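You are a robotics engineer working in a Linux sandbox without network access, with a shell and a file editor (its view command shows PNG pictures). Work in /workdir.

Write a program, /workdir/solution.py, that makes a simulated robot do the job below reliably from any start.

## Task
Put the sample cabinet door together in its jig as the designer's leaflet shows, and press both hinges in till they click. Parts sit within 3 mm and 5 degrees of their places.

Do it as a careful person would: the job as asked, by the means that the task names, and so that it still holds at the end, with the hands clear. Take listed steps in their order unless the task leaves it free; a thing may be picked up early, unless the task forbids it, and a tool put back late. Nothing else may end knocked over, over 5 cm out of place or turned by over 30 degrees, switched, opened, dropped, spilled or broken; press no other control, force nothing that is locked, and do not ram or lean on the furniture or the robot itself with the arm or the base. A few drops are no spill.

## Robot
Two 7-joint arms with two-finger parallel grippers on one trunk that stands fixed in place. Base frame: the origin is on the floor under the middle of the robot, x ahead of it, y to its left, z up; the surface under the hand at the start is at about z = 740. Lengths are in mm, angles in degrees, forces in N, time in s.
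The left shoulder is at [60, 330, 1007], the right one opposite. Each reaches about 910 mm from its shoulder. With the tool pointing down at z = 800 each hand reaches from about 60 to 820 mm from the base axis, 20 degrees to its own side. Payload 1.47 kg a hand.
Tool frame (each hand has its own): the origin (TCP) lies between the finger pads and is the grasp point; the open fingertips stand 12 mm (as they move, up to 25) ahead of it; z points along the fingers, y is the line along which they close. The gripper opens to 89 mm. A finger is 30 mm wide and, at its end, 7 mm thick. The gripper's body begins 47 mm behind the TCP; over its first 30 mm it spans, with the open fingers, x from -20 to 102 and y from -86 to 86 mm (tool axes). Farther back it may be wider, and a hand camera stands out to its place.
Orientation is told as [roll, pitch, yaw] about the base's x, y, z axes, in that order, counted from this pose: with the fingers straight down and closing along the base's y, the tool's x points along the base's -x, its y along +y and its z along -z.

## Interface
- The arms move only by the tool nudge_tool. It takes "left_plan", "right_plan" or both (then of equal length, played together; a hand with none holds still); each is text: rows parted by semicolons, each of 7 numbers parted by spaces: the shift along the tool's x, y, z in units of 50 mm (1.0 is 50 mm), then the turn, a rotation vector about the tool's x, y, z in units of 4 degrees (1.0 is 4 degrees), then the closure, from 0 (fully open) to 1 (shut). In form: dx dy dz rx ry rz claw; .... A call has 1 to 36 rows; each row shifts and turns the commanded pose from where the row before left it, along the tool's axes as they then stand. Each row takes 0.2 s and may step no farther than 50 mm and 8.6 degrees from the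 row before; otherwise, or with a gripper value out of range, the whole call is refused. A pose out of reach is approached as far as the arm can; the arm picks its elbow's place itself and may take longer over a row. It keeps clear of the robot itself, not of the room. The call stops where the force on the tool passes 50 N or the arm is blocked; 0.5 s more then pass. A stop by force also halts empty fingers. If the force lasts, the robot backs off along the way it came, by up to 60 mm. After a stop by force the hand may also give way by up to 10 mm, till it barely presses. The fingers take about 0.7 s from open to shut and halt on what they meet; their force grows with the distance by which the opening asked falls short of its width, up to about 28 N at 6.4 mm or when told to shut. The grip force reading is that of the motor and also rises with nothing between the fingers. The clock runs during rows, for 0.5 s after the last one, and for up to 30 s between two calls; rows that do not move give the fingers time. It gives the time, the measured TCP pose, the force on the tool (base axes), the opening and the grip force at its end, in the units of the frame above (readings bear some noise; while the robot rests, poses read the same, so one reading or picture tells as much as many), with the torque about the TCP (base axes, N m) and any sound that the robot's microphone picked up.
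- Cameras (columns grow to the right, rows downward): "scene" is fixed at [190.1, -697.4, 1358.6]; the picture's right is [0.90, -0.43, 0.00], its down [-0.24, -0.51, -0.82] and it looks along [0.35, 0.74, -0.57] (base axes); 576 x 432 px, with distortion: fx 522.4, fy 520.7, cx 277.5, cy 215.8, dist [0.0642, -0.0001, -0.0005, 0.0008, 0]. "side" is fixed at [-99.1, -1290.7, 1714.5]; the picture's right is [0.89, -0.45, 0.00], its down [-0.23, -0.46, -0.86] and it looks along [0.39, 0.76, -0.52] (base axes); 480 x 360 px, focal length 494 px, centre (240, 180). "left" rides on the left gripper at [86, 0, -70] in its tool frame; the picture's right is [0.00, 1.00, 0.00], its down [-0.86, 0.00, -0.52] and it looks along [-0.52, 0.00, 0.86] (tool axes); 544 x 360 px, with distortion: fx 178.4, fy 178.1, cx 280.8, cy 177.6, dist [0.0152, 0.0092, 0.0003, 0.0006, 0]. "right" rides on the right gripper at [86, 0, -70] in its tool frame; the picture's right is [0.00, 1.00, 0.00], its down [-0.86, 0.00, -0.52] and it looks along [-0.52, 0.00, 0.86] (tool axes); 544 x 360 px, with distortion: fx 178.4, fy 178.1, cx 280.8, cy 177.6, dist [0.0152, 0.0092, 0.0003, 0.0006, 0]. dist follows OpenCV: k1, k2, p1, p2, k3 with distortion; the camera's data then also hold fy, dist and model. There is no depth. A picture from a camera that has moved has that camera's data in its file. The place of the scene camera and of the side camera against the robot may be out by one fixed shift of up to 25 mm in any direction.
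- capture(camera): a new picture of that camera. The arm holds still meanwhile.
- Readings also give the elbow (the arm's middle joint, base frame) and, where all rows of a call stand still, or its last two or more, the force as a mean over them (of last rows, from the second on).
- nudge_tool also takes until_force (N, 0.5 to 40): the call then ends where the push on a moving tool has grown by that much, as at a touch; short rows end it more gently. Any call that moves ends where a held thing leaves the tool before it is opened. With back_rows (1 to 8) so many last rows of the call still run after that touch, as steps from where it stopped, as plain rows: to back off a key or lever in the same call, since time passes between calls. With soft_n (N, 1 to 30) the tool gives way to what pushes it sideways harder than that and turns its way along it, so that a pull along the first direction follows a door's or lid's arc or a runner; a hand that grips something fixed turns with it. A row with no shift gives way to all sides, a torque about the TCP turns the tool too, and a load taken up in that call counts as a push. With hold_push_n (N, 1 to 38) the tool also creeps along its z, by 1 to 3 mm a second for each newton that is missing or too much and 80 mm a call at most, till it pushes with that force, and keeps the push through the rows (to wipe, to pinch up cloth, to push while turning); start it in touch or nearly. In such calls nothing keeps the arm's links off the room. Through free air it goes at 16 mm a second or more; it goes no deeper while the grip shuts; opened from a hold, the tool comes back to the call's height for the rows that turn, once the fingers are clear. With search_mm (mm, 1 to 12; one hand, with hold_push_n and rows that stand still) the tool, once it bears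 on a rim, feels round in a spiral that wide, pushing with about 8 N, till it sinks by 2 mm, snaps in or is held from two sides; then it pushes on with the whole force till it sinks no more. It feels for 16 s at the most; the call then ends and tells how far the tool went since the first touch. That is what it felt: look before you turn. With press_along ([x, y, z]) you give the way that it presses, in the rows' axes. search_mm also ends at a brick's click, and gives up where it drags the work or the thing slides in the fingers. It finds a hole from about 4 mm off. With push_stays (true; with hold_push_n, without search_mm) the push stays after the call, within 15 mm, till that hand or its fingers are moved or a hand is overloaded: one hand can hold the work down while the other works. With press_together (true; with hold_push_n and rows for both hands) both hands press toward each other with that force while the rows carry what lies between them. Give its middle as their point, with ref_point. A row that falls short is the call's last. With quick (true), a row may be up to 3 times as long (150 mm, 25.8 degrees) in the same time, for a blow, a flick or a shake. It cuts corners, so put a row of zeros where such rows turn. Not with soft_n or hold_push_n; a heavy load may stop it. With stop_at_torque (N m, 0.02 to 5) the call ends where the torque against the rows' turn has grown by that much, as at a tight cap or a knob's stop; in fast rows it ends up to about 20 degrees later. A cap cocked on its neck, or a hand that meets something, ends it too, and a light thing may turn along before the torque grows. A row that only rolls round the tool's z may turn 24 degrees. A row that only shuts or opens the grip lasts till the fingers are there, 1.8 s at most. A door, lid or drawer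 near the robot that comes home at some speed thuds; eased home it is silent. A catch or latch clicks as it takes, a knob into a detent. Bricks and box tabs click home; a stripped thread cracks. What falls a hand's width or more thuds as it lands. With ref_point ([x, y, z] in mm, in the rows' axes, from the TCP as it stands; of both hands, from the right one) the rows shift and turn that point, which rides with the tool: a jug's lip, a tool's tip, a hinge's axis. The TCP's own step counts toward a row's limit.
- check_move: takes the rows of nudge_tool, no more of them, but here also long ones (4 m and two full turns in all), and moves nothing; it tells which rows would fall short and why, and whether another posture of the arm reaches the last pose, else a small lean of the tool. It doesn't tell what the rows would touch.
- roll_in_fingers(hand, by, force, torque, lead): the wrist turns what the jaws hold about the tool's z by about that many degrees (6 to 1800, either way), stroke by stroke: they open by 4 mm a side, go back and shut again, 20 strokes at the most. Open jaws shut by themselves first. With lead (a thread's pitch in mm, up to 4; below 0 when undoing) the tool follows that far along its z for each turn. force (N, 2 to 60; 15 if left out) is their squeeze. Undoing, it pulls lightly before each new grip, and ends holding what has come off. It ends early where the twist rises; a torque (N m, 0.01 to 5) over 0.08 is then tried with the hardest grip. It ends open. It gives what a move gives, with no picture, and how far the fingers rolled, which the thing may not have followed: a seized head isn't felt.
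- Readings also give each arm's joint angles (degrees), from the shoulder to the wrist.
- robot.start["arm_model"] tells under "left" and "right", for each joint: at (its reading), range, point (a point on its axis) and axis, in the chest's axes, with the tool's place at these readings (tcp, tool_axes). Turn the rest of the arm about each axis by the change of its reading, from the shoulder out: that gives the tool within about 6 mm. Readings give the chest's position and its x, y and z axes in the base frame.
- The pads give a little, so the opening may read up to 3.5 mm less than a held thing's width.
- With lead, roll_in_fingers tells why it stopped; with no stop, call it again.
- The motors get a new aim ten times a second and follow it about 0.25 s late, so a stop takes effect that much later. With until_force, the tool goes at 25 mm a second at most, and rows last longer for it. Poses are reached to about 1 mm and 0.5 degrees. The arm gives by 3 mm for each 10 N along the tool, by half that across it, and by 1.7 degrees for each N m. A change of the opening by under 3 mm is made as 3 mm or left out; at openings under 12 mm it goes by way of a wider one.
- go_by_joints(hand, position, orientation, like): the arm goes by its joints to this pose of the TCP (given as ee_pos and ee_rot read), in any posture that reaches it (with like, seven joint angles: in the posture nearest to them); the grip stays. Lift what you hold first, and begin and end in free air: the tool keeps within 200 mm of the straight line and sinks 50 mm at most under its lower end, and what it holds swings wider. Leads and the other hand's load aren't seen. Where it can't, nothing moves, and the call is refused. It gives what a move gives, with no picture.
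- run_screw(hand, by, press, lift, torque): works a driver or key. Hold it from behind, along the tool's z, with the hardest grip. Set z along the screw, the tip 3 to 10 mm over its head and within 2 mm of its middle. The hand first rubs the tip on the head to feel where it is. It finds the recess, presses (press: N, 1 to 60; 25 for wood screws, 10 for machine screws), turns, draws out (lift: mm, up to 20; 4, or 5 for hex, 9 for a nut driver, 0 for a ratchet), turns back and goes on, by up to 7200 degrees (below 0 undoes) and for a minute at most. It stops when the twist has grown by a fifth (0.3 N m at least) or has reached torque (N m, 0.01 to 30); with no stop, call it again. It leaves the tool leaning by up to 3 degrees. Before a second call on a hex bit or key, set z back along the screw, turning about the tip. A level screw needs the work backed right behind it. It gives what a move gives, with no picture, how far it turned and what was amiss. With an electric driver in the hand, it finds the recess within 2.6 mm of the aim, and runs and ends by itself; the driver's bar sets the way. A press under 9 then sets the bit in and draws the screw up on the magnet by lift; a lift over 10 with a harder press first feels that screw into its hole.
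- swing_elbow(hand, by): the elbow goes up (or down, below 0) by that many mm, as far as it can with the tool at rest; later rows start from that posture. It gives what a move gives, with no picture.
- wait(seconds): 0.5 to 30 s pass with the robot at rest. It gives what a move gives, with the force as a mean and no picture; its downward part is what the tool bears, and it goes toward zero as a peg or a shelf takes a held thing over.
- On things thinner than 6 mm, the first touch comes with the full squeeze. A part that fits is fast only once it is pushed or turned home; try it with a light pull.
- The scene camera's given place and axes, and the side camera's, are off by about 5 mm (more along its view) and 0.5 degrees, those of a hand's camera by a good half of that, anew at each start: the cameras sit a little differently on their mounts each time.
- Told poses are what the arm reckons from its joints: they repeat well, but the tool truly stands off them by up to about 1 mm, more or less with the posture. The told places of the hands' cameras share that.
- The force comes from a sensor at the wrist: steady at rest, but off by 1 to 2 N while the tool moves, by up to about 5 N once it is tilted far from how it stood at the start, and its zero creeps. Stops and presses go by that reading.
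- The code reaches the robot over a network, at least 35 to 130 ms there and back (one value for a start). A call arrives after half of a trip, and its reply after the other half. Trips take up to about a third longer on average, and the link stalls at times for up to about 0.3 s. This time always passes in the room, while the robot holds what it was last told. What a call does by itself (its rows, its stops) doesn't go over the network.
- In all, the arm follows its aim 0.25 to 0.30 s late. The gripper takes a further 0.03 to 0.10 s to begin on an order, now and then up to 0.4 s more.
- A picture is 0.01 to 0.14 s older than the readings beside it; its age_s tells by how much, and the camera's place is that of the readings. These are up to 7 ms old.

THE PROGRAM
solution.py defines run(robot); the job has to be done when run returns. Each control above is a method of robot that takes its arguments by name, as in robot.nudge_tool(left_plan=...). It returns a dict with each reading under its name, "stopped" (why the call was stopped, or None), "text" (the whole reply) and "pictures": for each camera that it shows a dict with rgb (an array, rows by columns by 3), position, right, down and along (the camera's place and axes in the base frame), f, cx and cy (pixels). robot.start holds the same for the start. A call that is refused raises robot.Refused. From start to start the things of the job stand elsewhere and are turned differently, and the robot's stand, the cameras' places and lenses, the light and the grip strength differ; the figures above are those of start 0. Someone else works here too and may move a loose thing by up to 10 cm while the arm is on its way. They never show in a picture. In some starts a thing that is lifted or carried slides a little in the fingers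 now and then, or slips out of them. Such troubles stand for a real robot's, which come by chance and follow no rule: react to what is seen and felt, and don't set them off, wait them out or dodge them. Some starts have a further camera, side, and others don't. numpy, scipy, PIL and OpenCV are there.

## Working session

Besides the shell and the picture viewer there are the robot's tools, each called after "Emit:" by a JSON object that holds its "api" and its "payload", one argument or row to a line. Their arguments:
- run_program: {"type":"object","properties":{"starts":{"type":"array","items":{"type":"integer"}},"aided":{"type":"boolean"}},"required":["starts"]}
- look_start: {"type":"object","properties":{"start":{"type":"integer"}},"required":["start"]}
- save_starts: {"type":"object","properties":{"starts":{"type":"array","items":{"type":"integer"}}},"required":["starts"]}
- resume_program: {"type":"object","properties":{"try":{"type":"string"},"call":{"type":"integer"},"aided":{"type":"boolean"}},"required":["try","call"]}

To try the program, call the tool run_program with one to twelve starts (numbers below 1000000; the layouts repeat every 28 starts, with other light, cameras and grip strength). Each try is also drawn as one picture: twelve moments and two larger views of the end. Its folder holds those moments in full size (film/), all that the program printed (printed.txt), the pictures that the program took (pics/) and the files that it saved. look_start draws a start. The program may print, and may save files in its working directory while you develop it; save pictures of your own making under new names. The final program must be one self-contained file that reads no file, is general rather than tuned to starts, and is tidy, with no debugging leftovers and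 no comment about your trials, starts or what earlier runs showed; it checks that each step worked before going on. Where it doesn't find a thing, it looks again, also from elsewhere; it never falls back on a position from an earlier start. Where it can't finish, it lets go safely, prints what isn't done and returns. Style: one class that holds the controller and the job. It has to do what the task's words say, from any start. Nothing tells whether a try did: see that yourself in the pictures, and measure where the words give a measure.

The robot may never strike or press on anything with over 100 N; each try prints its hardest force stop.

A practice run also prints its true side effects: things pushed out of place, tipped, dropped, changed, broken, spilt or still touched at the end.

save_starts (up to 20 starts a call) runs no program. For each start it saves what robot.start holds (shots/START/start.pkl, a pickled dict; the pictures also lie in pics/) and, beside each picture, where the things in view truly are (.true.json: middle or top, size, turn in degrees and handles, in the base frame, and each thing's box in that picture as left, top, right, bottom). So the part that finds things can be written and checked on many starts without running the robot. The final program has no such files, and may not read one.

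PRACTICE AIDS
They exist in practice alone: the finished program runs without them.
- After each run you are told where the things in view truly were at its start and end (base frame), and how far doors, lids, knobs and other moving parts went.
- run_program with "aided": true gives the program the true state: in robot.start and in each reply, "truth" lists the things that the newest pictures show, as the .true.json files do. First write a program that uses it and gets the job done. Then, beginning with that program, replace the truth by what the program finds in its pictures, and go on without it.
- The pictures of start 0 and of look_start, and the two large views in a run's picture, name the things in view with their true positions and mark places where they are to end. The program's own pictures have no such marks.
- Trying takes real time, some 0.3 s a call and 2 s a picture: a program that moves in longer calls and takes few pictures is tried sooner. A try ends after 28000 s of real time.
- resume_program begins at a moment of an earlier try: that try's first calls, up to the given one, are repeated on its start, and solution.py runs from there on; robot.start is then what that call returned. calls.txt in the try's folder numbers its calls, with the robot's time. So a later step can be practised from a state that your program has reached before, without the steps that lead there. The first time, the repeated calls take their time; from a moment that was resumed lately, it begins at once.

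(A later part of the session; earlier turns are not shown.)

```bash
cd /workdir && cat src/m_control.py
```

```text
# ------------------------------------------------------------------------------------ the robot

# Where each hand looks in the jig's frame: x, y, the tool's yaw and the camera's distance.
SURVEY = {"left": [(0, 60, 10, 260), (0, 150, 90, 220), (0, 260, 180, 260), (0, 80, 270, 220)],
          "right": [(80, -120, -10, 260), (70, -330, -10, 260), (-130, -300, -10, 260),
                    (0, -320, -90, 260), (110, -300, 180, 260), (110, -60, 180, 260),
                    (-120, -100, 180, 260), (0, -150, 90, 260)]}
# The room that is left to the leaflet and the loose parts until they have been seen.
UNSEEN = np.array([shift(235, 0, -9) @ turn(Y, 28) @ box((0, 20), 260, (0, 320)),
                   box(240, (-450, 400), (0, 100))])
# Where to look for a part that the survey has not shown.
SEARCH = {"left": [(x, y, None, 240) for y in (420, 230, 40) for x in (-180, 130)],
          "right": [(x, y, None, 240) for y in (-420, -250, -80) for x in (-180, 130)]}


class DoorAssembler:
    """Moves the arms, keeps track of the parts and builds the door."""

    def __init__(self, robot):
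        self.robot = robot
        self.reading = robot.start
        self.arms = {hand: arm_model(robot.start["arm_model"][hand], robot.start["chest position"],
                                     hand == "left") for hand in HANDS}
        self.closure = dict.fromkeys(HANDS, 0.0)
        self.aims = dict.fromkeys(HANDS)
        self.held = dict.fromkeys(HANDS)
        self.mounts = dict.fromkeys(HANDS, CAMERA_MOUNT)
        self.gains = dict.fromkeys(HANDS, np.ones(3, np.float32))
        self.random = np.random.default_rng(0)
        self.trails = {hand: [] for hand in HANDS}
        self.rests = dict.fromkeys(HANDS)
        self.working = None
        self.failed_grasps = []
        self.clicked = False
        self.jig = None
        self.leaflet = NO_BOXES
        self.unseen = NO_BOXES
        self.parts = []
        self.views = []

    # ---- readings and plain moves

    def tool(self, hand):
        angles = Rotation.from_euler("xyz", self.reading[f"{hand}_ee_rot"], degrees=True)
        return pose(self.reading[f"{hand}_ee_pos"], angles.as_matrix() @ TOOL_DOWN)

    def joints(self, hand):
        return np.array(self.reading[f"{hand}_joint angles"], float)

    def opening(self, hand):
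        return self.reading[f"{hand}_opening"]

    def force(self, hand):
        return np.array(self.reading[f"{hand}_wrist_force"], float)

    def aim(self, hand):
        """The pose that the arm was last sent to, which its rows start from."""
        aim, give = self.aims[hand], 8 + 1.5 * np.linalg.norm(self.force(hand))
        return self.tool(hand) if aim is None or apart(aim, self.tool(hand))[0] > give else aim

    def nudge(self, hand, rows, **options):
        """Plays rows of shift (mm) and turn (degrees) in tool axes; tells if the call stopped."""
        rows, aim = np.array(rows, float), self.aim(hand)
        plan = ";".join(" ".join(f"{value:.5f}" for value in (*row[:3] / 50, *row[3:] / 4,
                                                              self.closure[hand])) for row in rows)
        self.reading = self.robot.nudge_tool(**{f"{hand}_plan": plan}, **options)
        for row in rows:
            aim = twisted(aim, np.r_[row[:3], np.radians(row[3:])])
        self.aims[hand] = None if self.reading["stopped"] else aim
        self.clicked |= any(sound in self.reading["text"] for sound in ("snap", "click"))
        return bool(self.reading["stopped"])

    def slide(self, hand, target, step=20.0, **options):
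        """Goes straight to the target in rows of at most step mm; tells if the call stopped."""
        twist = twist_between(self.aim(hand), target)
        count = int(min(36, 1 + max(np.linalg.norm(twist[:3]) / step,
                                    np.degrees(np.linalg.norm(twist[3:])) / 4)))
        rows = [np.r_[Rotation.from_rotvec(twist[3:] * row / count).inv().apply(twist[:3]),
                      np.degrees(twist[3:])] / count for row in range(count)]
        return self.nudge(hand, rows, **options)

    def set_opening(self, hand, opening):
        closure = float(np.clip(1 - opening / FULL_OPENING, 0, 1))
        if closure != self.closure[hand]:
            self.closure[hand] = closure
            self.nudge(hand, np.zeros((1, 6)))

    # ---- keeping clear

    def fixtures(self):
        return self.jig @ np.concatenate([JIG.solids, RACKS])

    def part_solids(self, without=None):
        return np.concatenate([NO_BOXES] + [part.pose @ part.shape.solids for part in self.parts
                                            if part is not without and part.hand is None])

    def obstacles(self, without=None):
        return np.concatenate([self.jig @ ROOM, TRUNK, self.fixtures(), self.leaflet,
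                               self.unseen, self.part_solids(without)])

    def hand_solids(self, hand):
        """The gripper and what it holds, in the tool's frame."""
        solids, part = gripper_boxes(self.opening(hand)), self.held[hand]
        return solids if part is None else np.concatenate([solids, part.grip @ part.shape.solids])

    def other_arm(self, hand):
        """The balls and boxes of the other arm, as it will stand while this one works."""
        other = other_hand(hand)
        arm, joints = self.arms[other], self.joints(other)
        if self.working == other and not self.held[other] and self.rests[other] is not None:
            joints = self.rests[other]
        return link_balls(arm, joints[None])[0], tool_poses(arm, joints[None]) @ self.hand_solids(other)

    def arm_clearance(self, hand, joints, obstacles):
        """For each posture, how near the links come to the obstacles and to the other arm."""
        balls, radii = link_balls(self.arms[hand], joints)[:, 3:], LINK_BALLS[3:, 4]
        others, other_gripper = self.other_arm(hand)
        gaps = np.linalg.norm(balls[:, :, None] - others, axis=-1) - LINK_BALLS[:, 4] - 10
        distances = box_distance(balls, np.concatenate([obstacles, other_gripper]), 100)
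        return (np.minimum(distances, gaps.min(2)) - radii).min(1)

    def path_clearance(self, hand, joints, obstacles, gripper=None):
        """The same for the whole arm with its gripper and load."""
        arm, (others, other_gripper) = self.arms[hand], self.other_arm(hand)
        skin = box_skin(self.hand_solids(hand) if gripper is None else gripper, 20)
        skin = apply(tool_poses(arm, joints), skin)
        balls = np.concatenate([link_balls(arm, joints)[:, :15], others[None].repeat(len(joints), 0)], 1)
        gaps = (np.linalg.norm(skin[:, ::7, None] - balls[:, None], axis=-1)
                - np.r_[LINK_BALLS[:15, 4], LINK_BALLS[:, 4]] - 10)
        return np.min([box_distance(skin, np.concatenate([obstacles, other_gripper]), 40).min(1),
                       gaps.min((1, 2)), self.arm_clearance(hand, joints, obstacles)], axis=0)

    def posture_costs(self, hand, joints, obstacles):
        room = self.arm_clearance(hand, joints, obstacles)
        return np.where(room > 12, posture_cost(self.arms[hand], joints) + ((35 - room).clip(0) / 15) ** 2, np.inf)

    def postures(self, hand, targets, obstacles, travel=0.0):
        """For each tool pose the best clear posture and its cost, infinite where there is none."""
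        arm, targets = self.arms[hand], np.asarray(targets)
        best, costs = np.zeros((len(targets), 7)), np.full(len(targets), np.inf)
        near = np.flatnonzero(within_reach(arm, targets))
        if len(near):
            seeds = posture_seeds(arm, targets[near])
            seeds = np.concatenate([seeds, np.tile(self.joints(hand), (len(near), 1, 1))], 1)
            joints, arrived = solve_joints(arm, targets[near].repeat(seeds.shape[1], 0),
                                           seeds.reshape(-1, 7))
            cost = np.where(arrived, travel * np.abs(joints - self.joints(hand)).max(1) / 100, np.inf)
            if arrived.any():
                cost[arrived] += self.posture_costs(hand, joints[arrived], obstacles)
            cost = cost.reshape(len(near), -1)
            best[near] = joints.reshape(len(near), -1, 7)[np.arange(len(near)), cost.argmin(1)]
            costs[near] = cost.min(1)
        return best, costs

    def route(self, hand, goal, margin):
        """Postures that lead to the goal on straight joint moves that keep the margin, or None."""
        arm, obstacles = self.arms[hand], self.obstacles()
        ends = np.array([self.joints(hand), goal])
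        at_ends = self.path_clearance(hand, ends, obstacles)
        checked = {}
        if at_ends[1] < 1:
            return None

        def clear(first, second):
            path = np.linspace(first, second, 3 + int(np.abs(second - first).max() / 3))
            away = np.abs(path[:, None] - ends).max(2)
            wanted = np.minimum(margin, (at_ends - 1.5 + 0.5 * (away - 2).clip(0)).min(1))
            return (self.path_clearance(hand, path, obstacles) > wanted).all()

        if clear(*ends):
            return [goal]
        tools = tool_poses(arm, ends)
        lifted = [shift(-back, 0, height) @ tools @ shift(z=-away) for back, height, away in (
            (0, 60, 0), (0, 0, 70), (40, 130, 0), (0, 90, 60), (100, 220, 0))]
        raised, arrived = solve_joints(arm, np.concatenate(lifted), np.tile(ends, (len(lifted), 1)))
        nodes = np.concatenate([ends, raised[arrived], np.reshape(self.trails[hand][-8:], (-1, 7))])
        for spread in (0.5, 1, 1.5, 2):
            first, second = nodes[self.random.integers(len(nodes), size=(2, 120))]
            samples = first + (second - first) * self.random.normal(0.5, 0.5, (120, 7)).clip(0, 1)
            samples += spread * self.random.normal(0, (15, 20, 10, 20, 30, 25, 10), samples.shape)
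            samples = samples.clip(arm.range[:, 0] + 8, arm.range[:, 1] - 8)
            nodes = np.r_[nodes, samples[self.path_clearance(hand, samples, obstacles) > margin + 8][:30]]
            lengths = 15 + np.linalg.norm((nodes[:, None] - nodes) * JOINT_WEIGHTS, axis=-1)
            for _ in range(80):
                for edge in (edge for edge, free in checked.items() if not free):
                    lengths[edge] = lengths[edge[::-1]] = np.inf
                onward = dijkstra(lengths, indices=1, return_predecessors=True)[1]
                if onward[0] < 0:
                    break
                path = [0]
                while path[-1] != 1:
                    edge = (path[-1], onward[path[-1]])
                    if edge not in checked:
                        checked[edge] = clear(*nodes[list(edge)])
                    if not checked[edge]:
                        break
                    path.append(edge[1])
                else:
                    return list(nodes[path[1:]])
        return None

    def swing(self, hand, goal, splits=3):
        """One straight joint move, halved while it is long or the robot refuses it."""
        start = self.joints(hand)
        if np.abs(goal - start)[:6].max() < 50 or not splits:
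            target = tool_poses(self.arms[hand], goal[None])[0]
            angles = Rotation.from_matrix(target[:3, :3] @ TOOL_DOWN).as_euler("xyz", degrees=True)
            try:
                self.reading = self.robot.go_by_joints(
                    hand=hand, position=target[:3, 3].tolist(), orientation=angles.tolist(),
                    like=goal.tolist())
                self.aims[hand] = None if self.reading["stopped"] else target
                self.trails[hand].append(goal)
                return not self.reading["stopped"]
            except self.robot.Refused:
                if not splits:
                    return False
        return self.swing(hand, (start + goal) / 2, splits - 1) and self.swing(hand, goal, splits - 1)

    def withdraw(self, hand, opening=None):
        """Backs the hand out of a tight place on the straight way that leaves it most room.

        Tells if the fingers then have room to go to the opening.
        """
        tool, obstacles, lengths = self.aim(hand), self.obstacles(), np.arange(0, 201, 8.0)
        needed = None if opening is None else gripper_sweep(self.opening(hand), opening)
        if self.path_clearance(hand, self.joints(hand)[None], obstacles, needed)[0] > 15:
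            return True
        ways = []
        for way in unit([Z, Z - tool[:3, 2], -tool[:3, 2], Z - X]):
            tools = np.array([pose(way * length) @ tool for length in lengths])
            joints, arrived = solve_joints(self.arms[hand], tools, np.tile(self.joints(hand), (len(tools), 1)))
            room = np.where(arrived, self.path_clearance(hand, joints, obstacles), -99)
            gained = room if needed is None else self.path_clearance(hand, joints, obstacles, needed)
            merit = gained.clip(max=24) - 6 * (room[0] - np.minimum.accumulate(room)) - lengths / 40
            ways.append((merit.max(), gained[merit.argmax()], tools[merit.argmax()]))
        _, gained, target = max(ways, key=lambda way: way[0])
        if apart(tool, target)[0] > 1 and self.slide(hand, target, 10):
            return False
        return gained > 3

    def travel(self, hand, goal):
        """Takes the arm to a posture through free air; tells if it arrived."""
        self.withdraw(hand)
        route = self.route(hand, goal, 22) or self.route(hand, goal, 10)
        return route is not None and all(self.swing(hand, posture) for posture in route)

    def reach_any(self, hand, targets, penalties=0.0):
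        """Goes to the most convenient of the tool poses and gives its index, or None."""
        obstacles = self.obstacles()
        joints, costs = self.postures(hand, targets, obstacles, travel=1.0)
        costs = np.where(self.path_clearance(hand, joints, obstacles) > 12, costs + penalties, np.inf)
        for index in np.argsort(costs)[:4]:
            if np.isfinite(costs[index]) and self.travel(hand, joints[index]):
                return index
        return None

    def park(self, hand):
        """Takes the arm up and out of the other one's way; tells if it got there."""
        sign = self.arms[hand].sign
        rests = [shift(x, -y * sign, z) @ turn(Z, -yaw * sign) @ pose(rotation=TOOL_DOWN)
                 for x, y, z in ((290, 300, 1180), (330, 260, 1160)) for yaw in range(45, 320, 45)]
        if self.reach_any(hand, rests) is None:
            return False
        self.rests[hand] = self.joints(hand)
        return True

    def make_ready(self, hand, opening):
        """Parks the other arm and sets the fingers where they have room; tells if that worked."""
        other = other_hand(hand)
        if not self.held[other]:
            if self.working != hand:
                self.working = other
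                if not self.park(other):
                    return False
            self.working = hand
        if abs(opening - self.opening(hand)) > 2:
            if not (self.withdraw(hand, opening) or self.park(hand)):
                return False
            self.set_opening(hand, opening)
        return True

    # ---- looking

    def view_of(self, hand, picture):
        view = make_view(picture, hand, self.tool(hand), self.mounts[hand], self.opening(hand))
        view.image *= self.gains[hand]
        return view

    def snap(self, hand):
        return self.view_of(hand, self.robot.capture(camera=hand)["pictures"][hand])

    def look_at(self, hand, point, distance, yaws, leans=(0, 15, 30)):
        """A picture of the point with the tool at one of the yaws, leaning out as need be."""
        outward = unit(np.cross(Z, point - self.arms[hand].points[0]))
        choices = list(itertools.product(yaws, leans, (0, 50, 100)))
        targets = [pose(point) @ turn(outward, -lean) @ turn(Z, yaw) @ pose(rotation=TOOL_DOWN)
                   @ pose(-apply(CAMERA_MOUNT, unit((0, -0.3, 1)) * (distance + farther)))
                   for yaw, lean, farther in choices]
        if self.reach_any(hand, targets, np.dot(choices, (0, 0.1, 0.06))) is None:
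            return None
        return self.snap(hand)

    def survey(self, places, unseen):
        """Pictures of the places, first by one hand and then by the other, clear of the unseen."""
        views, self.unseen = [], self.jig @ unseen
        for hand in HANDS[::-1] if self.working == "right" else HANDS:
            for x, y, yaw, distance in places[hand] if self.make_ready(hand, FULL_OPENING) else ():
                yaws = self.random.uniform(0, 360, 3) if yaw is None else [yaw, yaw - 20, yaw + 20]
                views.append(self.look_at(hand, apply(self.jig, (x, y, 20)), distance, yaws))
        self.unseen = NO_BOXES
        return [view for view in views if view is not None]

    def glance(self):
        """Pictures that show the board, taken from where the hands start; the wrists roll if need be."""
        views = [self.view_of(hand, self.reading["pictures"][hand]) for hand in HANDS]
        for _ in range(3):
            if support(views, JIG, find_board(views), NO_BOXES)[0] > JIG_SHOWN:
                return views
            for hand in HANDS:
                self.swing(hand, self.joints(hand) - 70 * np.sign(self.arms[hand].at[6]) * np.eye(7)[6])
                views.append(self.snap(hand))
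        return views

    def find_jig(self):
        """Finds the jig and the leaflet and calibrates the cameras; gives the pictures taken."""
        views = self.glance()
        for _ in range(2):
            self.jig = find_board(views)
            views += self.survey(SURVEY, UNSEEN)
            self.jig, self.mounts = calibrate(views, JIG, self.jig, NO_BOXES)
            if support(views, JIG, self.jig, NO_BOXES)[0] > JIG_SHOWN:
                break
        else:
            raise LookupError("the jig is not to be seen")
        white = apply(self.jig, [(x, y, STILE_HEIGHT) for x in (-8, 8) for y in range(-190, 191, 10)])
        for hand in HANDS:
            own = [view for view in views if view.hand == hand]
            self.gains[hand] = 200 / usual(colour_samples(own, white, self.jig @ JIG.solids))
            for view in own:
                view.image *= self.gains[hand]
        self.leaflet = find_leaflet(views, self.jig) @ LEAFLET.solids
        return views
```

```bash
cd /workdir && cat src/n_plan.py src/o_handle.py
```

```text
    # ---- planning

    def reach_costs(self, hand, tools, ways):
        """What it costs the arm to stand at each tool pose and to go the ways from it."""
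        arm, obstacles = self.arms[hand], self.obstacles()
        keys = np.c_[tools[:, :3, 3] / 25, tools[:, :3, 1:3].reshape(-1, 6) * 10].round()
        _, chosen, spread = np.unique(keys + 0.0, axis=0, return_index=True, return_inverse=True)
        joints, costs = self.postures(hand, tools[chosen], obstacles)
        for way in ways:
            live = np.flatnonzero(np.isfinite(costs))
            if len(live):
                moved, arrived = solve_joints(arm, way(tools[chosen[live]]), joints[live], 20)
                costs[live] = np.where(arrived, np.maximum(costs[live], self.posture_costs(
                    hand, moved, obstacles)), np.inf)
        return costs[spread.ravel()], joints[spread.ravel()]

    def pick_options(self, hand, part, frame, grips, skews):
        """The tool poses, opening and costs of the grips on the part, for each skew of the hand.

        A skewed hand is yawed or leans outward; as it closes, the part turns to suit it.
        """
        obstacles, frames, options = self.obstacles(without=part), [frame], []
        if part.shape is HINGE:
            level = levelled(frame, 2)
            level = min(level, level @ turn(Z, 90), key=lambda spun: abs(spun[2, 1]))
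            spins = range(0, 180, 30) if abs(frame[2, 2]) > 0.7 else (0, 15, -15)
            spins = range(0, 360, 15) if grips.width == HINGE_LENGTH else spins
            frames = [level @ turn(Z, spin) for spin in spins]
        for start, (yaw, lean) in itertools.product(frames, skews):
            tools, pivots = start @ grips.tools, apply(start, grips.centres)
            pivots[:, 2] = start[2, 3] - np.abs((start @ part.shape.solids[0])[2, :3]).sum()
            outward = unit(np.cross(pivots - self.arms[hand].points[0], Z))
            turns = Rotation.from_rotvec(yaw * Z + lean * outward, degrees=True).as_matrix()
            tools[:, :3, 3] = pivots + np.einsum("nij,nj->ni", turns, tools[:, :3, 3] - pivots)
            tools[:, :3, :3] = turns @ tools[:, :3, :3]
            opening = min(FULL_OPENING, grips.width / np.cos(np.radians(yaw)) + FINGER_PLAY
                          + 40 * np.tan(np.radians(abs(yaw) + lean)))
            costs = (yaw / 15) ** 2 + (lean / 3) ** 2 + (tools[:, 2, 1] / 0.5) ** 2
            costs[tools[:, 2, 2] > 0.2] = np.inf
            for failed in self.failed_grasps:
                costs += 3 * np.exp(-(((tools - failed)[:, :3] / (0.3, 0.3, 0.3, 20)) ** 2).sum((1, 2)))
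            live = np.flatnonzero(np.isfinite(costs))
            costs[live] += room_costs(tools[live], opening, -APPROACH * tools[live, :3, 2], obstacles)
            live = np.flatnonzero(np.isfinite(costs))
            costs[live] += room_costs(tools[live], grips.width, LIFT * Z, obstacles) / 2
            live = np.flatnonzero(np.isfinite(costs))
            lifted = (tools[live] @ inverse(grips.tools[live]))[:, None] @ shrunk(part.shape.solids, 3)
            costs[live] += np.where(box_gaps(lifted, LIFT * Z, obstacles, 1.0).min(1) > 0, 0, 10)
            options.append(SimpleNamespace(tools=tools, costs=costs, opening=opening))
        return options

    def place_options(self, part, goals, grips, wanted):
        """For each goal, the tool poses that bring the part there in the wanted grips, and costs."""
        obstacles, options = self.obstacles(without=part), []
        loose = np.concatenate([NO_BOXES] + [other.pose @ other.shape.solids for other in self.loose(part)])
        for goal in goals:
            tools = goal.frame @ grips.tools
            free = box_gaps(goal.home @ part.shape.solids, (goal.depth + goal.short) * Z, loose).min() > 0
            costs = np.where(wanted & free & (tools[:, 2, 2] < 0.3), goal.cost, np.inf)
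            live = np.flatnonzero(np.isfinite(costs))
            costs[live] += room_costs(tools[live], grips.width + FINGER_PLAY, (goal.depth + HOVER) * Z,
                                      obstacles)
            if goal.seat is not None:
                sight = unit(apply(tools, CAMERA_MOUNT[:3, 3]) + (goal.depth + 5) * Z
                             - apply(self.jig, goal.seat.mouth))
                costs += ((0.6 - sight[:, 2]).clip(0) / 0.15) ** 2
            options.append(SimpleNamespace(tools=tools, costs=costs, goal=goal))
        return options

    def add_reach(self, hand, options, wanted, ways, before=None):
        """Each wanted grip's best option once the arm's reach is counted: cost, index, posture."""
        costs = np.where(wanted, [option.costs for option in options], np.inf)
        joints, live = np.zeros(costs.shape + (7,)), np.isfinite(costs)
        if live.any():
            tools = np.array([option.tools for option in options])[live]
            extra, joints[live] = self.reach_costs(hand, tools, ways)
            costs[live] += extra
        if before is not None:
            costs += np.abs(joints - before).max(-1) / 200
        best, each = costs.argmin(0), np.arange(costs.shape[1])
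        return costs[best, each], best, joints[best, each]

    def plans(self, hand, part, frame, goals, skews):
        """The best way, for each kind of grip, to take the part from the frame to one of the goals."""
        rise = max(goal.depth for goal in goals) + HOVER
        for grips in GRIPS[part.shape.name]:
            picks = self.pick_options(hand, part, frame, grips, skews)
            wanted = np.isfinite([pick.costs for pick in picks]).any(0)
            places = self.place_options(part, goals, grips, wanted)
            wanted &= np.isfinite([place.costs for place in places]).any(0)
            pick_costs, pick, pick_joints = self.add_reach(hand, picks, wanted, (
                lambda tools: tools @ shift(z=-APPROACH), lambda tools: shift(z=LIFT) @ tools))
            place_costs, place, place_joints = self.add_reach(hand, places, np.isfinite(pick_costs), (
                lambda tools: shift(z=rise) @ tools,), pick_joints)
            costs = grips.costs + pick_costs + place_costs
            best = costs.argmin()
            if np.isfinite(costs[best]):
                yield SimpleNamespace(
                    hand=hand, part=part, cost=costs[best], width=grips.width,
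                    grip=inverse(grips.tools[best]), opening=picks[pick[best]].opening,
                    grasp=picks[pick[best]].tools[best], pick_joints=pick_joints[best],
                    goal=places[place[best]].goal, place_joints=place_joints[best],
                    detail=(grips.costs[best], pick_costs[best], place_costs[best]))

    def hands_for(self, point):
        return sorted(HANDS, key=lambda hand: np.linalg.norm(point - self.arms[hand].points[0]))

    def direct_plan(self, part, goals):
        """The cheapest way to a goal in one grip; harder ways are tried only while it is dear."""
        found = []
        for skews, hand in itertools.product(SKEWS if goals else (), self.hands_for(part.pose[:3, 3])):
            found += self.plans(hand, part, part.pose, goals, skews)
            if found and cheapest(found).cost < min(goal.cost for goal in goals) + 6:
                break
        return cheapest(found)

    def resting_places(self, hand, part):
        """For each heading, a free and handy place where the part could lie on the board."""
        shape, shoulder = part.shape, self.arms[hand].points[0]
        flat = np.eye(4) if shape is STILE else turn(Y, 90)
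        extent = np.abs((flat @ shape.solids)[:, :3]).sum(2).max(0)
        spots = np.array([shift(x, y, extent[2]) for x in range(-160, 181, 15) for y in range(-380, 381, 15)])
        obstacles = np.concatenate([self.fixtures(), self.leaflet, self.part_solids(without=part),
                                    [self.jig @ box(50, 215, (0, DOOR_TOP))]])
        for yaw in range(0, 360, 30):
            frames = self.jig @ spots @ turn(Z, yaw)
            corners = apply(frames, list(itertools.product(*zip(extent * 0.7, extent * -0.7))))
            on_board = np.abs(apply(inverse(self.jig @ BOARD), corners.reshape(-1, 3))[:, :2]) < 1
            room = box_gaps(frames @ box(*extent), LIFT * Z, obstacles, 45.0)
            reach = np.linalg.norm(frames[:, :2, 3] - shoulder[:2], axis=1)
            costs = ((45 - room) / 15) ** 2 + ((reach - 500) / 100) ** 2
            costs[(room < 10) | ~on_board.reshape(len(frames), -1).all(1)] = np.inf
            if np.isfinite(costs.min()):
                yield frames[costs.argmin()] @ flat

    def staging_plan(self, part, goals, then):
        """A move to a place from which the part gets to a goal, as things will then stand."""
        for hand in self.hands_for(part.pose[:3, 3]):
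            stops = []
            for frame in self.resting_places(hand, part):
                onward = cheapest(then.plans(hand, part, frame, goals, SKEWS[0]))
                if onward is not None and onward.cost < DEAR - 1:
                    stops += [make_goal(frame @ same, cost=onward.cost + 3) for same in part.shape.symmetries]
            plan = self.direct_plan(part, stops)
            if plan is not None:
                return plan
        return None

    def plan(self, part, goals):
        """The next move of the part: to a goal, or else to a place from which it can get there."""
        direct = self.direct_plan(part, goals)
        if not goals or (direct is not None and direct.cost < DEAR):
            return direct
        return cheapest([direct, self.staging_plan(part, goals, self)])

    def clearing_plan(self, part, goals):
        """A move that takes away a loose part that lies near this one or near its goals."""
        cramped = np.concatenate([frame @ part.shape.solids for frame in [part.pose] + [goal.home for goal in goals]])
        gaps = [(box_gaps(cramped, LIFT * Z, other.pose @ other.shape.solids, 40.0).min(), other)
                for other in self.loose(part)]
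        for gap, other in sorted(gaps, key=lambda pair: pair[0]):
            if gap < 30:
                places = self.resting_places(self.hands_for(other.pose[:3, 3])[0], other)
                plan = self.direct_plan(other, [make_goal(frame @ same) for frame in places
                                                for same in other.shape.symmetries])
                if plan is not None:
                    return plan
        return None

    def foreseen(self, part):
        """The seat that the part would get last, and a copy of the assembler as things then stand."""
        last = [seat for seat in SEATS if seat.kind == self.reading_of(part)[0]
                and (seat.shape is not RAIL or any(seat is empty for empty in self.empty_seats()))][-1]
        then = copy.copy(self)
        then.parts = [other for other in self.loose() if other is part or LAST_STEP[other.shape.name] > last.step] + [
            SimpleNamespace(shape=seat.shape, pose=self.jig @ seat.frame, seat=seat, hand=None)
            for seat in SEATS if seat.step <= last.step and seat is not last]
        return last, then

    # ---- keeping track of the parts

    def screens(self, without=None):
        return np.concatenate([self.jig @ ROOM[:2], shift(x=10) @ self.leaflet, self.fixtures(),
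                               self.part_solids(without)])

    def loose(self, without=None):
        return [part for part in self.parts if not (part.seat or part.hand or part is without)]

    def look_from(self, points, direction, hands=None, in_the_way=NO_BOXES, nearest=140):
        """A close picture that shows the points from about that direction, or None."""
        middle, screens = np.mean(points, 0), np.concatenate([self.screens(), in_the_way])
        sights = unit(unit(direction) + 0.45 * self.random.uniform(-1, 1, (24, 3)))
        eyes = middle + sights * nearest * self.random.uniform(1, 1.65, (24, 1))
        eyes = [eye for eye in eyes if eye[2] > middle[2] + 30
                and hidden(eye, points, screens, -0.5).mean() < 0.35]
        for hand in hands or self.hands_for(middle) if eyes else ():
            outward = unit(np.cross(middle - self.arms[hand].points[0], Z))
            turns = [turn(outward, lean) @ turn(Z, yaw) @ pose(rotation=TOOL_DOWN) @ pose(-CAMERA_MOUNT[:3, 3])
                     for lean in (0, 20, 40) for yaw in range(0, 360, 30)]
            tools = np.array([pose(eye) @ lean for eye in eyes for lean in turns])
            local = apply(inverse(tools), points)
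            flat = apply(inverse(CAMERA_MOUNT), local.reshape(-1, 3))
            shown = ((np.abs(flat[:, :2]) < flat[:, 2:] * (1.2, 0.85)).all(1)
                     & ~hidden(CAMERA_MOUNT[:3, 3], local.reshape(-1, 3), gripper_boxes(FULL_OPENING)[:-2], 2))
            tools = tools[shown.reshape(len(tools), -1).all(1)]
            tools = tools[box_gaps(tools[:, None] @ gripper_sweep(FULL_OPENING, 0), 0, self.obstacles(), 16.0).min(1) > 15]
            if len(tools) and self.make_ready(hand, FULL_OPENING):
                offsets = apply(tools, CAMERA_MOUNT[:3, 3]) - middle
                if self.reach_any(hand, tools, np.linalg.norm(offsets, axis=1) / 30
                                  + 5 * np.linalg.norm(unit(offsets) - unit(direction), axis=1)) is not None:
                    return self.snap(hand)
        return None

    def refit(self, part, views, slack, reaches=(4, 3, 2, 2)):
        """The part's pose as the views show it, and how well they bear it out."""
        views, screens = views_for(part.shape, views), self.screens(without=part)
        frame = fit_pose(views, part.shape, part.pose, screens, slack, reaches)
        score = support(views, part.shape, frame, screens, 1.5)[0]
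        return lying_flat(frame, self.jig) if part.shape is HINGE else frame, score

    def fit_grip(self, part, views, slides, slack):
        """The held part's likeliest pose from each of the slides in the fingers, and its support."""
        shape, screens, tool = part.shape, self.screens(), self.tool(part.hand)
        raw = views[-1]
        views, closing = views_for(shape, views), np.abs(part.grip[1, :3])
        slack = (0.4 + np.multiply(slack[0], 1 - closing), 0.3 + slack[1] * closing)
        fits = [fit_pose(views, shape, tool @ shift(x, 0, z) @ turn(Y, angle) @ part.grip, screens, slack,
                         (8, 5, 3, 2)) for x, z, angle in slides]
        scores = [support(views, shape, fit, screens)[0] + 0.05 * (not any(slide))
                  for fit, slide in zip(fits, slides)]
        frame = fits[np.argmax(scores)]
        self.note("grip%d" % len(views), max(scores), twist_between(tool @ part.grip, frame) * (1, 1, 1, 57, 57, 57), self.truth(part, frame), view=raw, part=part, frame=frame)
        return frame, max(scores)

    def check_grip(self, part, view, doubtful=False):
        """Measures how the part sits in the fingers; tells if the pictures show it there.

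        The hand's own camera sees a slat edge on and can only tell where it ends. If the part
        seems to have slid, the other hand's camera looks at it from the side.
        """
        shape, believed = part.shape, self.held_pose(part)
        edge_on = shape is SLAT and abs(part.grip[1, 0]) > 0.7
        if edge_on:
            paint = usual(body_colour([view], shape, believed, NO_BOXES))
            painted = SimpleNamespace(**{**vars(view), "paint": paint if paint.any() else None})
            frame, score = self.fit_grip(part, [painted], SLIDES[:1], ((0, 4, 0), 0))
        else:
            frame, score = self.fit_grip(part, [view], SLIDES[:7], (5, 6))
        corners = box_edges(shape.solids[0]).reshape(-1, 3)

        def moved():
            return np.linalg.norm(apply(frame, corners) - apply(believed, corners), axis=1).max()

        if doubtful or score < 0.3 or moved() > 3.5:
            beside = self.look_at_load(part)
            if beside is not None:
                frame, score = self.fit_grip(part, [view, beside], SLIDES, (6, 8))
            doubtful = moved() > 2
        if not doubtful and (edge_on or shape is HINGE):
            frame = believed
        if score < 0.3:
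            return False
        part.pose, part.grip = frame, inverse(view.tool) @ frame
        self.study(part, [view])
        view.gripper = np.concatenate([view.gripper, frame @ shape.solids])
        return True

    def look_at_load(self, part):
        """A picture of the held part from the side, taken by the other hand, or None."""
        tool, watcher = self.tool(part.hand), other_hand(part.hand)
        gripper = tool @ gripper_boxes(self.opening(part.hand))
        points = apply(self.held_pose(part) @ part.shape.solids[0], list(itertools.product((-1, 1), repeat=3)))
        toward = unit((self.arms[watcher].points[0] - tool[:3, 3]) * (1, 1, 0))
        side = tool[:3, 1] * np.sign(tool[:3, 1] @ toward)
        view = self.look_from(points, side + 0.5 * toward + 0.6 * Z, [watcher], gripper, 180)
        if view is not None:
            view.gripper = np.concatenate([view.gripper, gripper])
            self.park(watcher)
        return view

    def sight(self, seat, views):
        """The jig's pose that lays the seat's mouth on the pictures; None if it is not there."""
        built = [inverse(self.jig) @ part.pose @ part.shape.screens for part in self.parts if part.seat]
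        loose = [part.pose @ part.shape.solids for part in self.loose()]
        guide = SimpleNamespace(outline=seat.guide.outline, screens=np.concatenate([JIG.solids, *built]))
        screens = np.concatenate([NO_BOXES, *loose])
        jig = fit_pose(views, guide, self.jig, screens, ((1.5, 1.5, 0.5), (0.05, 0.05, 0.2)), (4, 3, 2, 2))
        score, count = support(views, guide, jig, screens)
        self.note("sight", score, count, apply(jig, seat.mouth) - apply(self.jig, seat.mouth), np.degrees(twist_between(self.jig, jig)[5]), view=views[-1], shapes=[(guide, jig)])
        if count < 12:
            return self.jig
        return jig if score > 0.35 else None

    def shows(self, part, views):
        return self.refit(part, views, (1, 0.7), (3, 2))[1] > 0.4

    def look_in_seat(self, seat, views):
        """The pose of a part that sits in the seat or is on its way in, or None."""
        shape, screens = seat.shape, self.screens()
        views = views_for(shape, nearest_views(views, apply(self.jig, seat.mouth), 6))
        frames = [shift(z=height) @ self.jig @ seat.frame for height in np.arange(0, seat.depth + 2, 3)]
        frame = max(frames, key=lambda guess: support(views, shape, guess, screens, 2.0)[0])
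        frame = fit_pose(views, shape, frame, screens, (2, 2), (3, 2, 2))
        self.note("in seat", seat.name, likelihood(views, shape, frame, screens))
        return frame if likelihood(views, shape, frame, screens) > SURE else None
```

```bash
cd /workdir && cat src/p_job.py src/q_hands.py src/r_job.py
```

```text
    def take_stock(self, views):
        """Finds all the parts in the views; what was learnt of those that have not moved is kept."""
        known, self.views = self.parts, views
        gone = [part.seat.step for part in known if part.seat and part.shape.name in (RAIL.name, STILE.name)
                and not self.shows(part, views)]
        self.parts = [part for part in known if part.seat and part.seat.step < min(gone, default=99)]
        for seat in self.open_seats() if known else ():
            self.add_part(seat.shape, self.look_in_seat(seat, views), known)
        for shape in (STILE, SLAT, RAIL, HINGE):
            expected = [part.pose for part in known if part.shape is shape]
            for frame in find_parts(views, shape, self.missing(shape), self.jig, self.screens(),
                                    expected or self.jig @ RACK_PLACES[:6 * (shape is SLAT)]):
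                self.add_part(shape, frame, known)
        for part in self.parts:
            self.study(part, views)
        self.note("stock", [(part.shape.name, part.pose[:3, 3].round(), part.signs) for part in self.parts if not part.seat])

    def add_part(self, shape, frame, known):
        if frame is not None:
            signs = [part.signs for part in known if part.shape is shape
                     and np.all(np.less(apart(part.pose, frame), (5, 10)))]
            self.parts.append(SimpleNamespace(
                shape=shape, pose=lying_flat(frame, self.jig) if shape is HINGE else frame,
                views=nearest_views(self.views, frame[:3, 3], 3), signs=sum(signs[:1], np.zeros(2)),
                hand=None, grip=None, width=None, seat=None, pressed=False, handy=False))

    def missing(self, shape):
        return sum(seat.shape is shape for seat in SEATS) - sum(part.shape is shape for part in self.parts)

    def empty_seats(self):
        filled = {part.seat.name for part in self.parts if part.seat}
        return [seat for seat in SEATS if seat.name not in filled]

    def open_seats(self):
        """The empty seats of the first step that is not finished."""
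        empty = self.empty_seats()
        return [seat for seat in empty if seat.step == empty[0].step]

    def study(self, part, views):
        """Adds up what the views tell of the part's colour, its grooves or its screw."""
        screens = self.screens(without=part)
        if part.shape is SLAT:
            teal = usual(warmth(body_colour(views, SLAT, part.pose, screens))) < TEAL
            part.signs += (-1, 1)[int(teal)]
        elif part.shape is not STILE:
            signs = groove_signs if part.shape is RAIL else screw_signs
            part.signs += sum(signs(view, part.pose, screens) for view in views)

    def reading_of(self, part):
        """The part's kind, the turn that sets its frame the right way round, and how sure that is."""
        if part.shape is SLAT:
            return "teal" if part.signs[0] > 0 else "cream", np.eye(4), np.inf
        if part.shape is STILE:
            return "stile", np.eye(4), np.inf
        if part.shape is HINGE:
            return "hinge", turn(Y, 180 * (part.signs[0] > part.signs[1])), 0.6 * np.ptp(part.signs)
        rails = [part] + [other for other in self.loose(part) if other.shape is RAIL]
        wanted = [seat.kind for seat in self.empty_seats() if seat.shape is RAIL]
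        signs = [rail.signs for rail in rails] + [np.zeros(2)] * (len(wanted) - len(rails))
        grooves = np.array([(1, 1), (-1, 1), (1, -1)]) / 2
        scores = np.full(3, -np.inf)
        for kinds in itertools.product(range(3), repeat=len(signs)):
            if kinds.count(0) == wanted.count("middle"):
                scores[kinds[0]] = max(scores[kinds[0]], (grooves[list(kinds)] * signs).sum())
        best = scores.argmax()
        return "end" if best else "middle", turn(Z, 180 * (best == 2)), np.ptp(np.sort(scores)[1:])

    def examine(self, part):
        """Looks at a rail's sides or a hinge's ends till it is clear which is which."""
        for index in np.tile(np.argsort(np.abs(part.signs)), 2):
            if self.reading_of(part)[2] > CERTAIN:
                break
            side = 2 * index - 1
            if part.shape is RAIL:
                points, normal = [(x, side * 23, z) for x in (-5, 5) for z in (-30, 0, 30)], side * Y
            else:
                points, normal = [(x, y, side * 17) for x in (-3, 3) for y in (-3, 3)], side * Z
            view = self.look_from(apply(part.pose, points), part.pose[:3, :3] @ normal + 0.8 * Z)
            if view is not None:
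                frame, score = self.refit(part, part.views + [view], (1.5, 2))
                if score > LIKELY:
                    part.pose, part.views = frame, part.views + [view]
                    self.study(part, [view])
                self.note("examine", side, score, part.signs, view=view, part=part, frame=frame)

    # ---- handling

    def holding(self, hand, width):
        return width - 5 < self.opening(hand) < width + 2.5

    def held_pose(self, part):
        return self.tool(part.hand) @ part.grip

    def go_near(self, hand, target, joints):
        """Travels to the target in the posture that is nearest to these joints."""
        joints, arrived = solve_joints(self.arms[hand], target[None], joints[None])
        return arrived[0] and self.travel(hand, joints[0])

    def carry(self, part, frame, step=10.0, **options):
        """Moves the held part straight to this pose; tells if the call stopped."""
        return self.slide(part.hand, frame @ inverse(part.grip), step, **options)

    def pick(self, plan):
        """Takes hold of the part and lifts it; tells if that worked."""
        hand, part, grasp, views = plan.hand, plan.part, plan.grasp, []
        if not (self.make_ready(hand, plan.opening)
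                and self.go_near(hand, grasp @ shift(z=-APPROACH), plan.pick_joints)):
            return False
        for back in (APPROACH / 2, 0):
            views.append(self.snap(hand))
            frame, score = self.refit(part, views, (2, 2.5))
            yaw = np.degrees(part.pose[:3, :3] @ twist_between(part.pose, frame)[3:])[2]
            self.note("pick", back, score, frame[:3, 3] - part.pose[:3, 3], yaw, view=views[-1], part=part, frame=frame)
            grasp = pose(frame[:3, 3]) @ turn(Z, yaw) @ pose(-part.pose[:3, 3]) @ plan.grasp
            if score < 0.45 or self.slide(hand, grasp @ shift(z=-back), 4, until_force=6):
                return False
        self.set_opening(hand, 0)
        if not self.holding(hand, plan.width):
            self.set_opening(hand, plan.opening)
            return False
        part.hand, part.grip, part.width, self.held[hand] = hand, plan.grip, plan.width, part
        plan.grasp = self.aim(hand)
        return not self.slide(hand, shift(z=LIFT) @ plan.grasp, 5, until_force=12) and self.holding(hand, plan.width)

    def line_up(self, plan):
        """Brings the part over its goal and gives the goal as the camera sees it there, or None."""
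        hand, part, goal = plan.hand, plan.part, plan.goal
        frame, views = goal.frame, []
        if not self.go_near(hand, shift(z=goal.depth + HOVER) @ frame @ inverse(part.grip), plan.place_joints):
            return None
        for height in (HOVER / 3, 4):
            views.append(self.snap(hand))
            if not self.check_grip(part, views[-1]):
                return None
            if goal.seat is not None:
                jig = self.sight(goal.seat, views)
                if jig is None:
                    return None
                frame = jig @ inverse(self.jig) @ goal.frame
            gaps = box_gaps(frame @ inverse(part.grip) @ gripper_boxes(plan.width),
                            (goal.depth + height) * Z, self.obstacles())
            if (goal.seat and gaps.min() < 0.5) or self.carry(part, shift(z=goal.depth + height) @ frame, 4, until_force=6):
                return None
        return frame

    def feel_down(self, plan, frame):
        """Lowers the part by feel and gives the height by which it stays short of the frame.

        The hand gives way to side forces; where the part lands on a ledge, it tries beside that.
        """
        hand, part, goal = plan.hand, plan.part, plan.goal
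        mouth = goal.depth - (0 if goal.seat is None else goal.seat.lead)
        firm = 3.0 if part.shape is SLAT else 7.0
        rest, dodges = self.force(hand), DODGES[part.shape.name] if goal.seat else []
        give, dodge, height, left, stalls, tried = np.zeros(3), np.eye(4), mouth - 2, np.inf, 0, 0
        for _ in range(70):
            stopped = self.carry(part, pose(give + height * Z) @ frame @ dodge, 2, until_force=firm + 7)
            if not self.holding(hand, plan.width):
                return np.inf
            push, left = self.force(hand) - rest, (self.held_pose(part) - frame)[2, 3]
            self.note("feel", height, left, push, give[:2], stopped)
            if left < (3 if push[2] > 2.5 or stopped else 0.5 if goal.short else -3):
                break
            side = push * (1, 1, 0) * (np.abs(push) > 0.7)
            give = (give + (0.35 * side).clip(-0.8, 0.8)).clip(-4, 4)
            if push[2] < firm and not stopped:
                height = max(height - 25, 8) if 10.5 < height < mouth - 6 else height - 2.3
                stalls = 0
            elif side.any() and stalls < 2:
                stalls += 1
            elif tried < (len(dodges) if left > mouth - 6 else min(2, len(dodges))):
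                self.slide(hand, shift(z=2.5) @ self.tool(hand), 2)
                if left > mouth - 6:
                    self.check_grip(part, self.snap(hand), left > mouth + 2 or tried == len(dodges) - 3)
                (x, y, yaw), tried = dodges[tried], tried + 1
                height, dodge = (self.held_pose(part) - frame)[2, 3], shift(x, y) @ turn(Z, yaw)
                self.carry(part, pose(give + height * Z) @ frame @ dodge, 1, until_force=firm + 7)
                height, stalls = left - 2, 0
            else:
                break
        return left

    def let_go(self, part):
        hand, part.pose = part.hand, self.held_pose(part)
        self.set_opening(hand, max(self.opening(hand), part.width) + FINGER_PLAY)
        part.hand = self.held[hand] = None
        self.withdraw(hand)

    def set_down(self, part):
        """Lowers a part that is still in the fingers till it touches something, and lets go."""
        if self.holding(part.hand, part.width):
            self.slide(part.hand, shift(z=-400) @ self.aim(part.hand), 12, until_force=3)
        self.let_go(part)

    def put_back(self, plan):
        """Returns a part that is still in the fingers to where it was taken from, and lets go."""
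        hand, part = plan.hand, plan.part
        if self.holding(hand, part.width) and self.go_near(hand, shift(z=LIFT) @ plan.grasp, plan.pick_joints):
            self.slide(hand, shift(z=-5) @ plan.grasp, 2, until_force=3)
            self.let_go(part)
        else:
            self.set_down(part)

    def press(self, part, goal, force):
        """Pushes the part home with the shut fingers; gives how far above its place it stays."""
        rise = (part.pose - goal.home)[2, 3] + 14
        top = np.r_[part.pose[:2, 3], np.abs((goal.home @ part.shape.solids)[:, 2]).sum(1).max()]
        obstacles, tip = self.obstacles(without=part), fingertip(0)
        for hand in self.hands_for(top):
            outward = unit(np.cross(top - self.arms[hand].points[0], Z))
            choices = np.array(list(itertools.product((0, 5, 10), range(0, 360, 30))))
            tools = np.array([pose(top) @ turn(outward, lean) @ turn(Z, yaw) @ pose(rotation=TOOL_DOWN)
                              @ shift(z=-tip) for lean, yaw in choices])
            costs = (room_costs(tools, 0, (rise + HOVER) * Z, obstacles) + choices[:, 0] / 2
                     + self.reach_costs(hand, tools, (lambda low: shift(z=rise + HOVER) @ low,))[0])
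            if np.isfinite(costs).any() and self.make_ready(hand, 0):
                index = self.reach_any(hand, shift(z=rise + HOVER) @ tools, costs)
                if index is not None:
                    break
        else:
            return None
        self.slide(hand, shift(z=rise - 8) @ tools[index], 4, until_force=3)
        rest, height, self.clicked = self.force(hand), rise - 8, False
        for _ in range(60):
            push, left = (self.force(hand) - rest)[2], (self.tool(hand) - tools[index])[2, 3]
            self.note("press", height, left, self.force(hand) - rest)
            if push > force or left < -4 or self.clicked:
                break
            height -= 3
            if self.slide(hand, shift(z=height) @ tools[index], 1.5):
                break
        self.slide(hand, shift(z=rise + HOVER) @ tools[index], 5)
        return left

    # ---- the job

    def goals_for(self, part, seats):
        """Every way round in which the part could be let go in one of the seats."""
        kind, right_way, _ = self.reading_of(part)
        turns = [np.eye(4), turn(Z, 180)] if kind == "middle" else [np.eye(4)]
        shorts = SHORTS.get(part.shape.name, ((0, 0),))
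        return [make_goal(self.jig @ seat.frame @ about @ same @ right_way, cost, seat, short)
                for seat in seats if seat.kind == kind
                for about in turns for same in part.shape.symmetries for short, cost in shorts
                if short < seat.depth - seat.lead - 6]

    def started_in(self, part, goals):
        """The goal whose seat the part already stands in, the right way round, or None."""
        for goal in goals:
            offset, angle = part.pose[:3, 3] - goal.home[:3, 3], apart(goal.home, part.pose)[1]
            if (np.hypot(*offset[:2]) < 5 and -4 < offset[2] < goal.seat.depth - goal.seat.lead
                    and angle < (25 if part.shape is HINGE else 8)):
                return goal
        return None

    def move(self, plan):
        """Carries out the plan; tells if the part was let go at its goal."""
        part, goal = plan.part, plan.goal
        reading, left = self.reading_of(part)[:2], np.inf
        if self.pick(plan):
            frame = self.line_up(plan)
            kind, right_way, _ = self.reading_of(part)
            if frame is not None and kind == reading[0] and np.allclose(right_way, reading[1]):
                left = self.feel_down(plan, frame)
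        self.note("left", left)
        if left > (goal.depth - goal.seat.lead - 3 if goal.seat else 8):
            self.failed_grasps.append(plan.grasp)
            if part.hand:
                self.put_back(plan)
            return False
        self.let_go(part)
        part.pressed, view = False, self.snap(plan.hand)
        if goal.seat is None:
            part.views = [view]
            part.pose, score = self.refit(part, [view], (2, 3))
            self.note("staged", score, view=view, part=part, frame=part.pose)
            return score > 0.4
        if left < 3 and not goal.short:
            part.pose, part.seat = goal.home, goal.seat
            self.note("seated", self.refit(part, [view], (1, 0.7), (3, 2))[1], view=view, part=part, frame=part.pose)
            return self.shows(part, [view])
        return True

    def push_home(self, part, goal):
        left = self.press(part, goal, PUSHES[part.shape.name])
        self.note("pressed", left)
        part.pressed = True
        if left is None or abs(left) > 2.5 or (part.shape is HINGE and not self.clicked):
            return False
        part.pose, part.seat = goal.home, goal.seat
        return True

    def early_plan(self, seats):
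        """A move of a part that is within reach now but would hardly be so later, or None."""
        for part in self.loose():
            if part.handy:
                continue
            seat, then = self.foreseen(part)
            later = then.direct_plan(part, self.goals_for(part, [seat]))
            if later is None or later.cost > DEAR:
                self.examine(part)
                seat, then = self.foreseen(part)
                later = then.plan(part, self.goals_for(part, [seat]))
                now = (self.plan(part, self.goals_for(part, seats))
                       or self.staging_plan(part, self.goals_for(part, [seat]), then))
                self.note("early", part.shape.name, later and later.cost, now and now.cost)
                if now is not None and (later is None or now.cost < later.cost - 3):
                    return now
            part.handy = later is not None
        return None

    def next_plan(self, seats):
        """The easiest move toward filling the seats, or else one that makes room for that."""
        parts = [part for part in self.loose() if self.goals_for(part, seats)]
        plans = [self.direct_plan(part, self.goals_for(part, seats)) for part in parts]
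        for index in np.argsort([plan.cost if plan else np.inf for plan in plans]):
            self.examine(parts[index])
            plan = self.plan(parts[index], self.goals_for(parts[index], seats))
            if plan is not None:
                return plan
        return cheapest(self.clearing_plan(part, self.goals_for(part, seats)) for part in parts)

    def advance(self, seats):
        """One move toward filling the seats; tells if it went as planned."""
        for part in self.loose():
            goal = self.started_in(part, self.goals_for(part, seats))
            if goal and not part.pressed:
                return self.push_home(part, goal)
        plan = self.early_plan(seats) or self.next_plan(seats)
        self.note("plan", *([plan.hand, plan.part.shape.name, plan.goal.seat and plan.goal.seat.name, plan.cost, np.array(plan.detail), plan.goal.short, plan.width, inverse(plan.grip)[:3, 2:].T.ravel(), plan.part.signs] if plan else []))
        return plan is not None and self.move(plan)

    def look_again(self):
        """Looks the whole board over, and then the table round it if a part is still missing."""
        top = max([STILE_HEIGHT] + [seat.mouth[2] + seat.lead for seat in self.open_seats()])
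        unseen = np.array([box(30, 215, (0, top + 55)), UNSEEN[1]])
        views = self.survey(SURVEY, unseen)
        fits = [fit_pose(views, JIG, guess, NO_BOXES, ((10, 10, 0.5), (0.05, 0.05, 2)))
                for guess in (self.jig, find_board(views))]
        scores = [support(views, JIG, fit, NO_BOXES)[0] for fit in fits]
        jig = fits[int(scores[1] > scores[0] + 0.1)]
        for part in self.parts:
            part.pose = jig @ inverse(self.jig) @ part.pose
        self.note("jig moved", twist_between(self.jig, jig), np.array(scores))
        self.jig = jig
        self.take_stock(views)
        if len(self.parts) < len(SEATS):
            self.take_stock(views + self.survey(SEARCH, unseen))

    def attempt(self, step, *arguments):
        """Runs a step; where the robot refuses a call, the step has failed."""
        try:
            return step(*arguments)
        except self.robot.Refused:
            self.empty_hands()
            return False

    def empty_hands(self):
        for part in filter(None, list(self.held.values())):
            self.set_down(part)

    def build(self):
        """Fills the seats in the leaflet's order, for as long as there is hope."""
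        setbacks = 0
        for _ in range(MOST_MOVES):
            seats = self.open_seats()
            if not seats or setbacks == MOST_SETBACKS:
                break
            self.mark()
            if not self.attempt(self.advance, seats):
                setbacks += 1
                self.note("SETBACK", say=True)
                self.attempt(self.look_again)
            elif len(self.parts) < len(SEATS) and any(seat.step > seats[0].step for seat in self.open_seats()):
                self.attempt(self.look_again)

    def stand_back(self):
        self.empty_hands()
        if self.working is not None:
            self.park(self.working)

    def run(self):
        try:
            self.take_stock(self.find_jig())
            self.build()
        except Exception as error:
            self.note("ERROR", __import__("traceback").format_exc(), say=True)
            print(f"Stopped early: {error!r}")
        self.attempt(self.stand_back)
        undone = [seat.name for seat in self.empty_seats()]
        print("Not in place: " + ", ".join(undone) if undone else "The door is assembled.")


def run(robot):
    DoorAssembler(robot).run()
```

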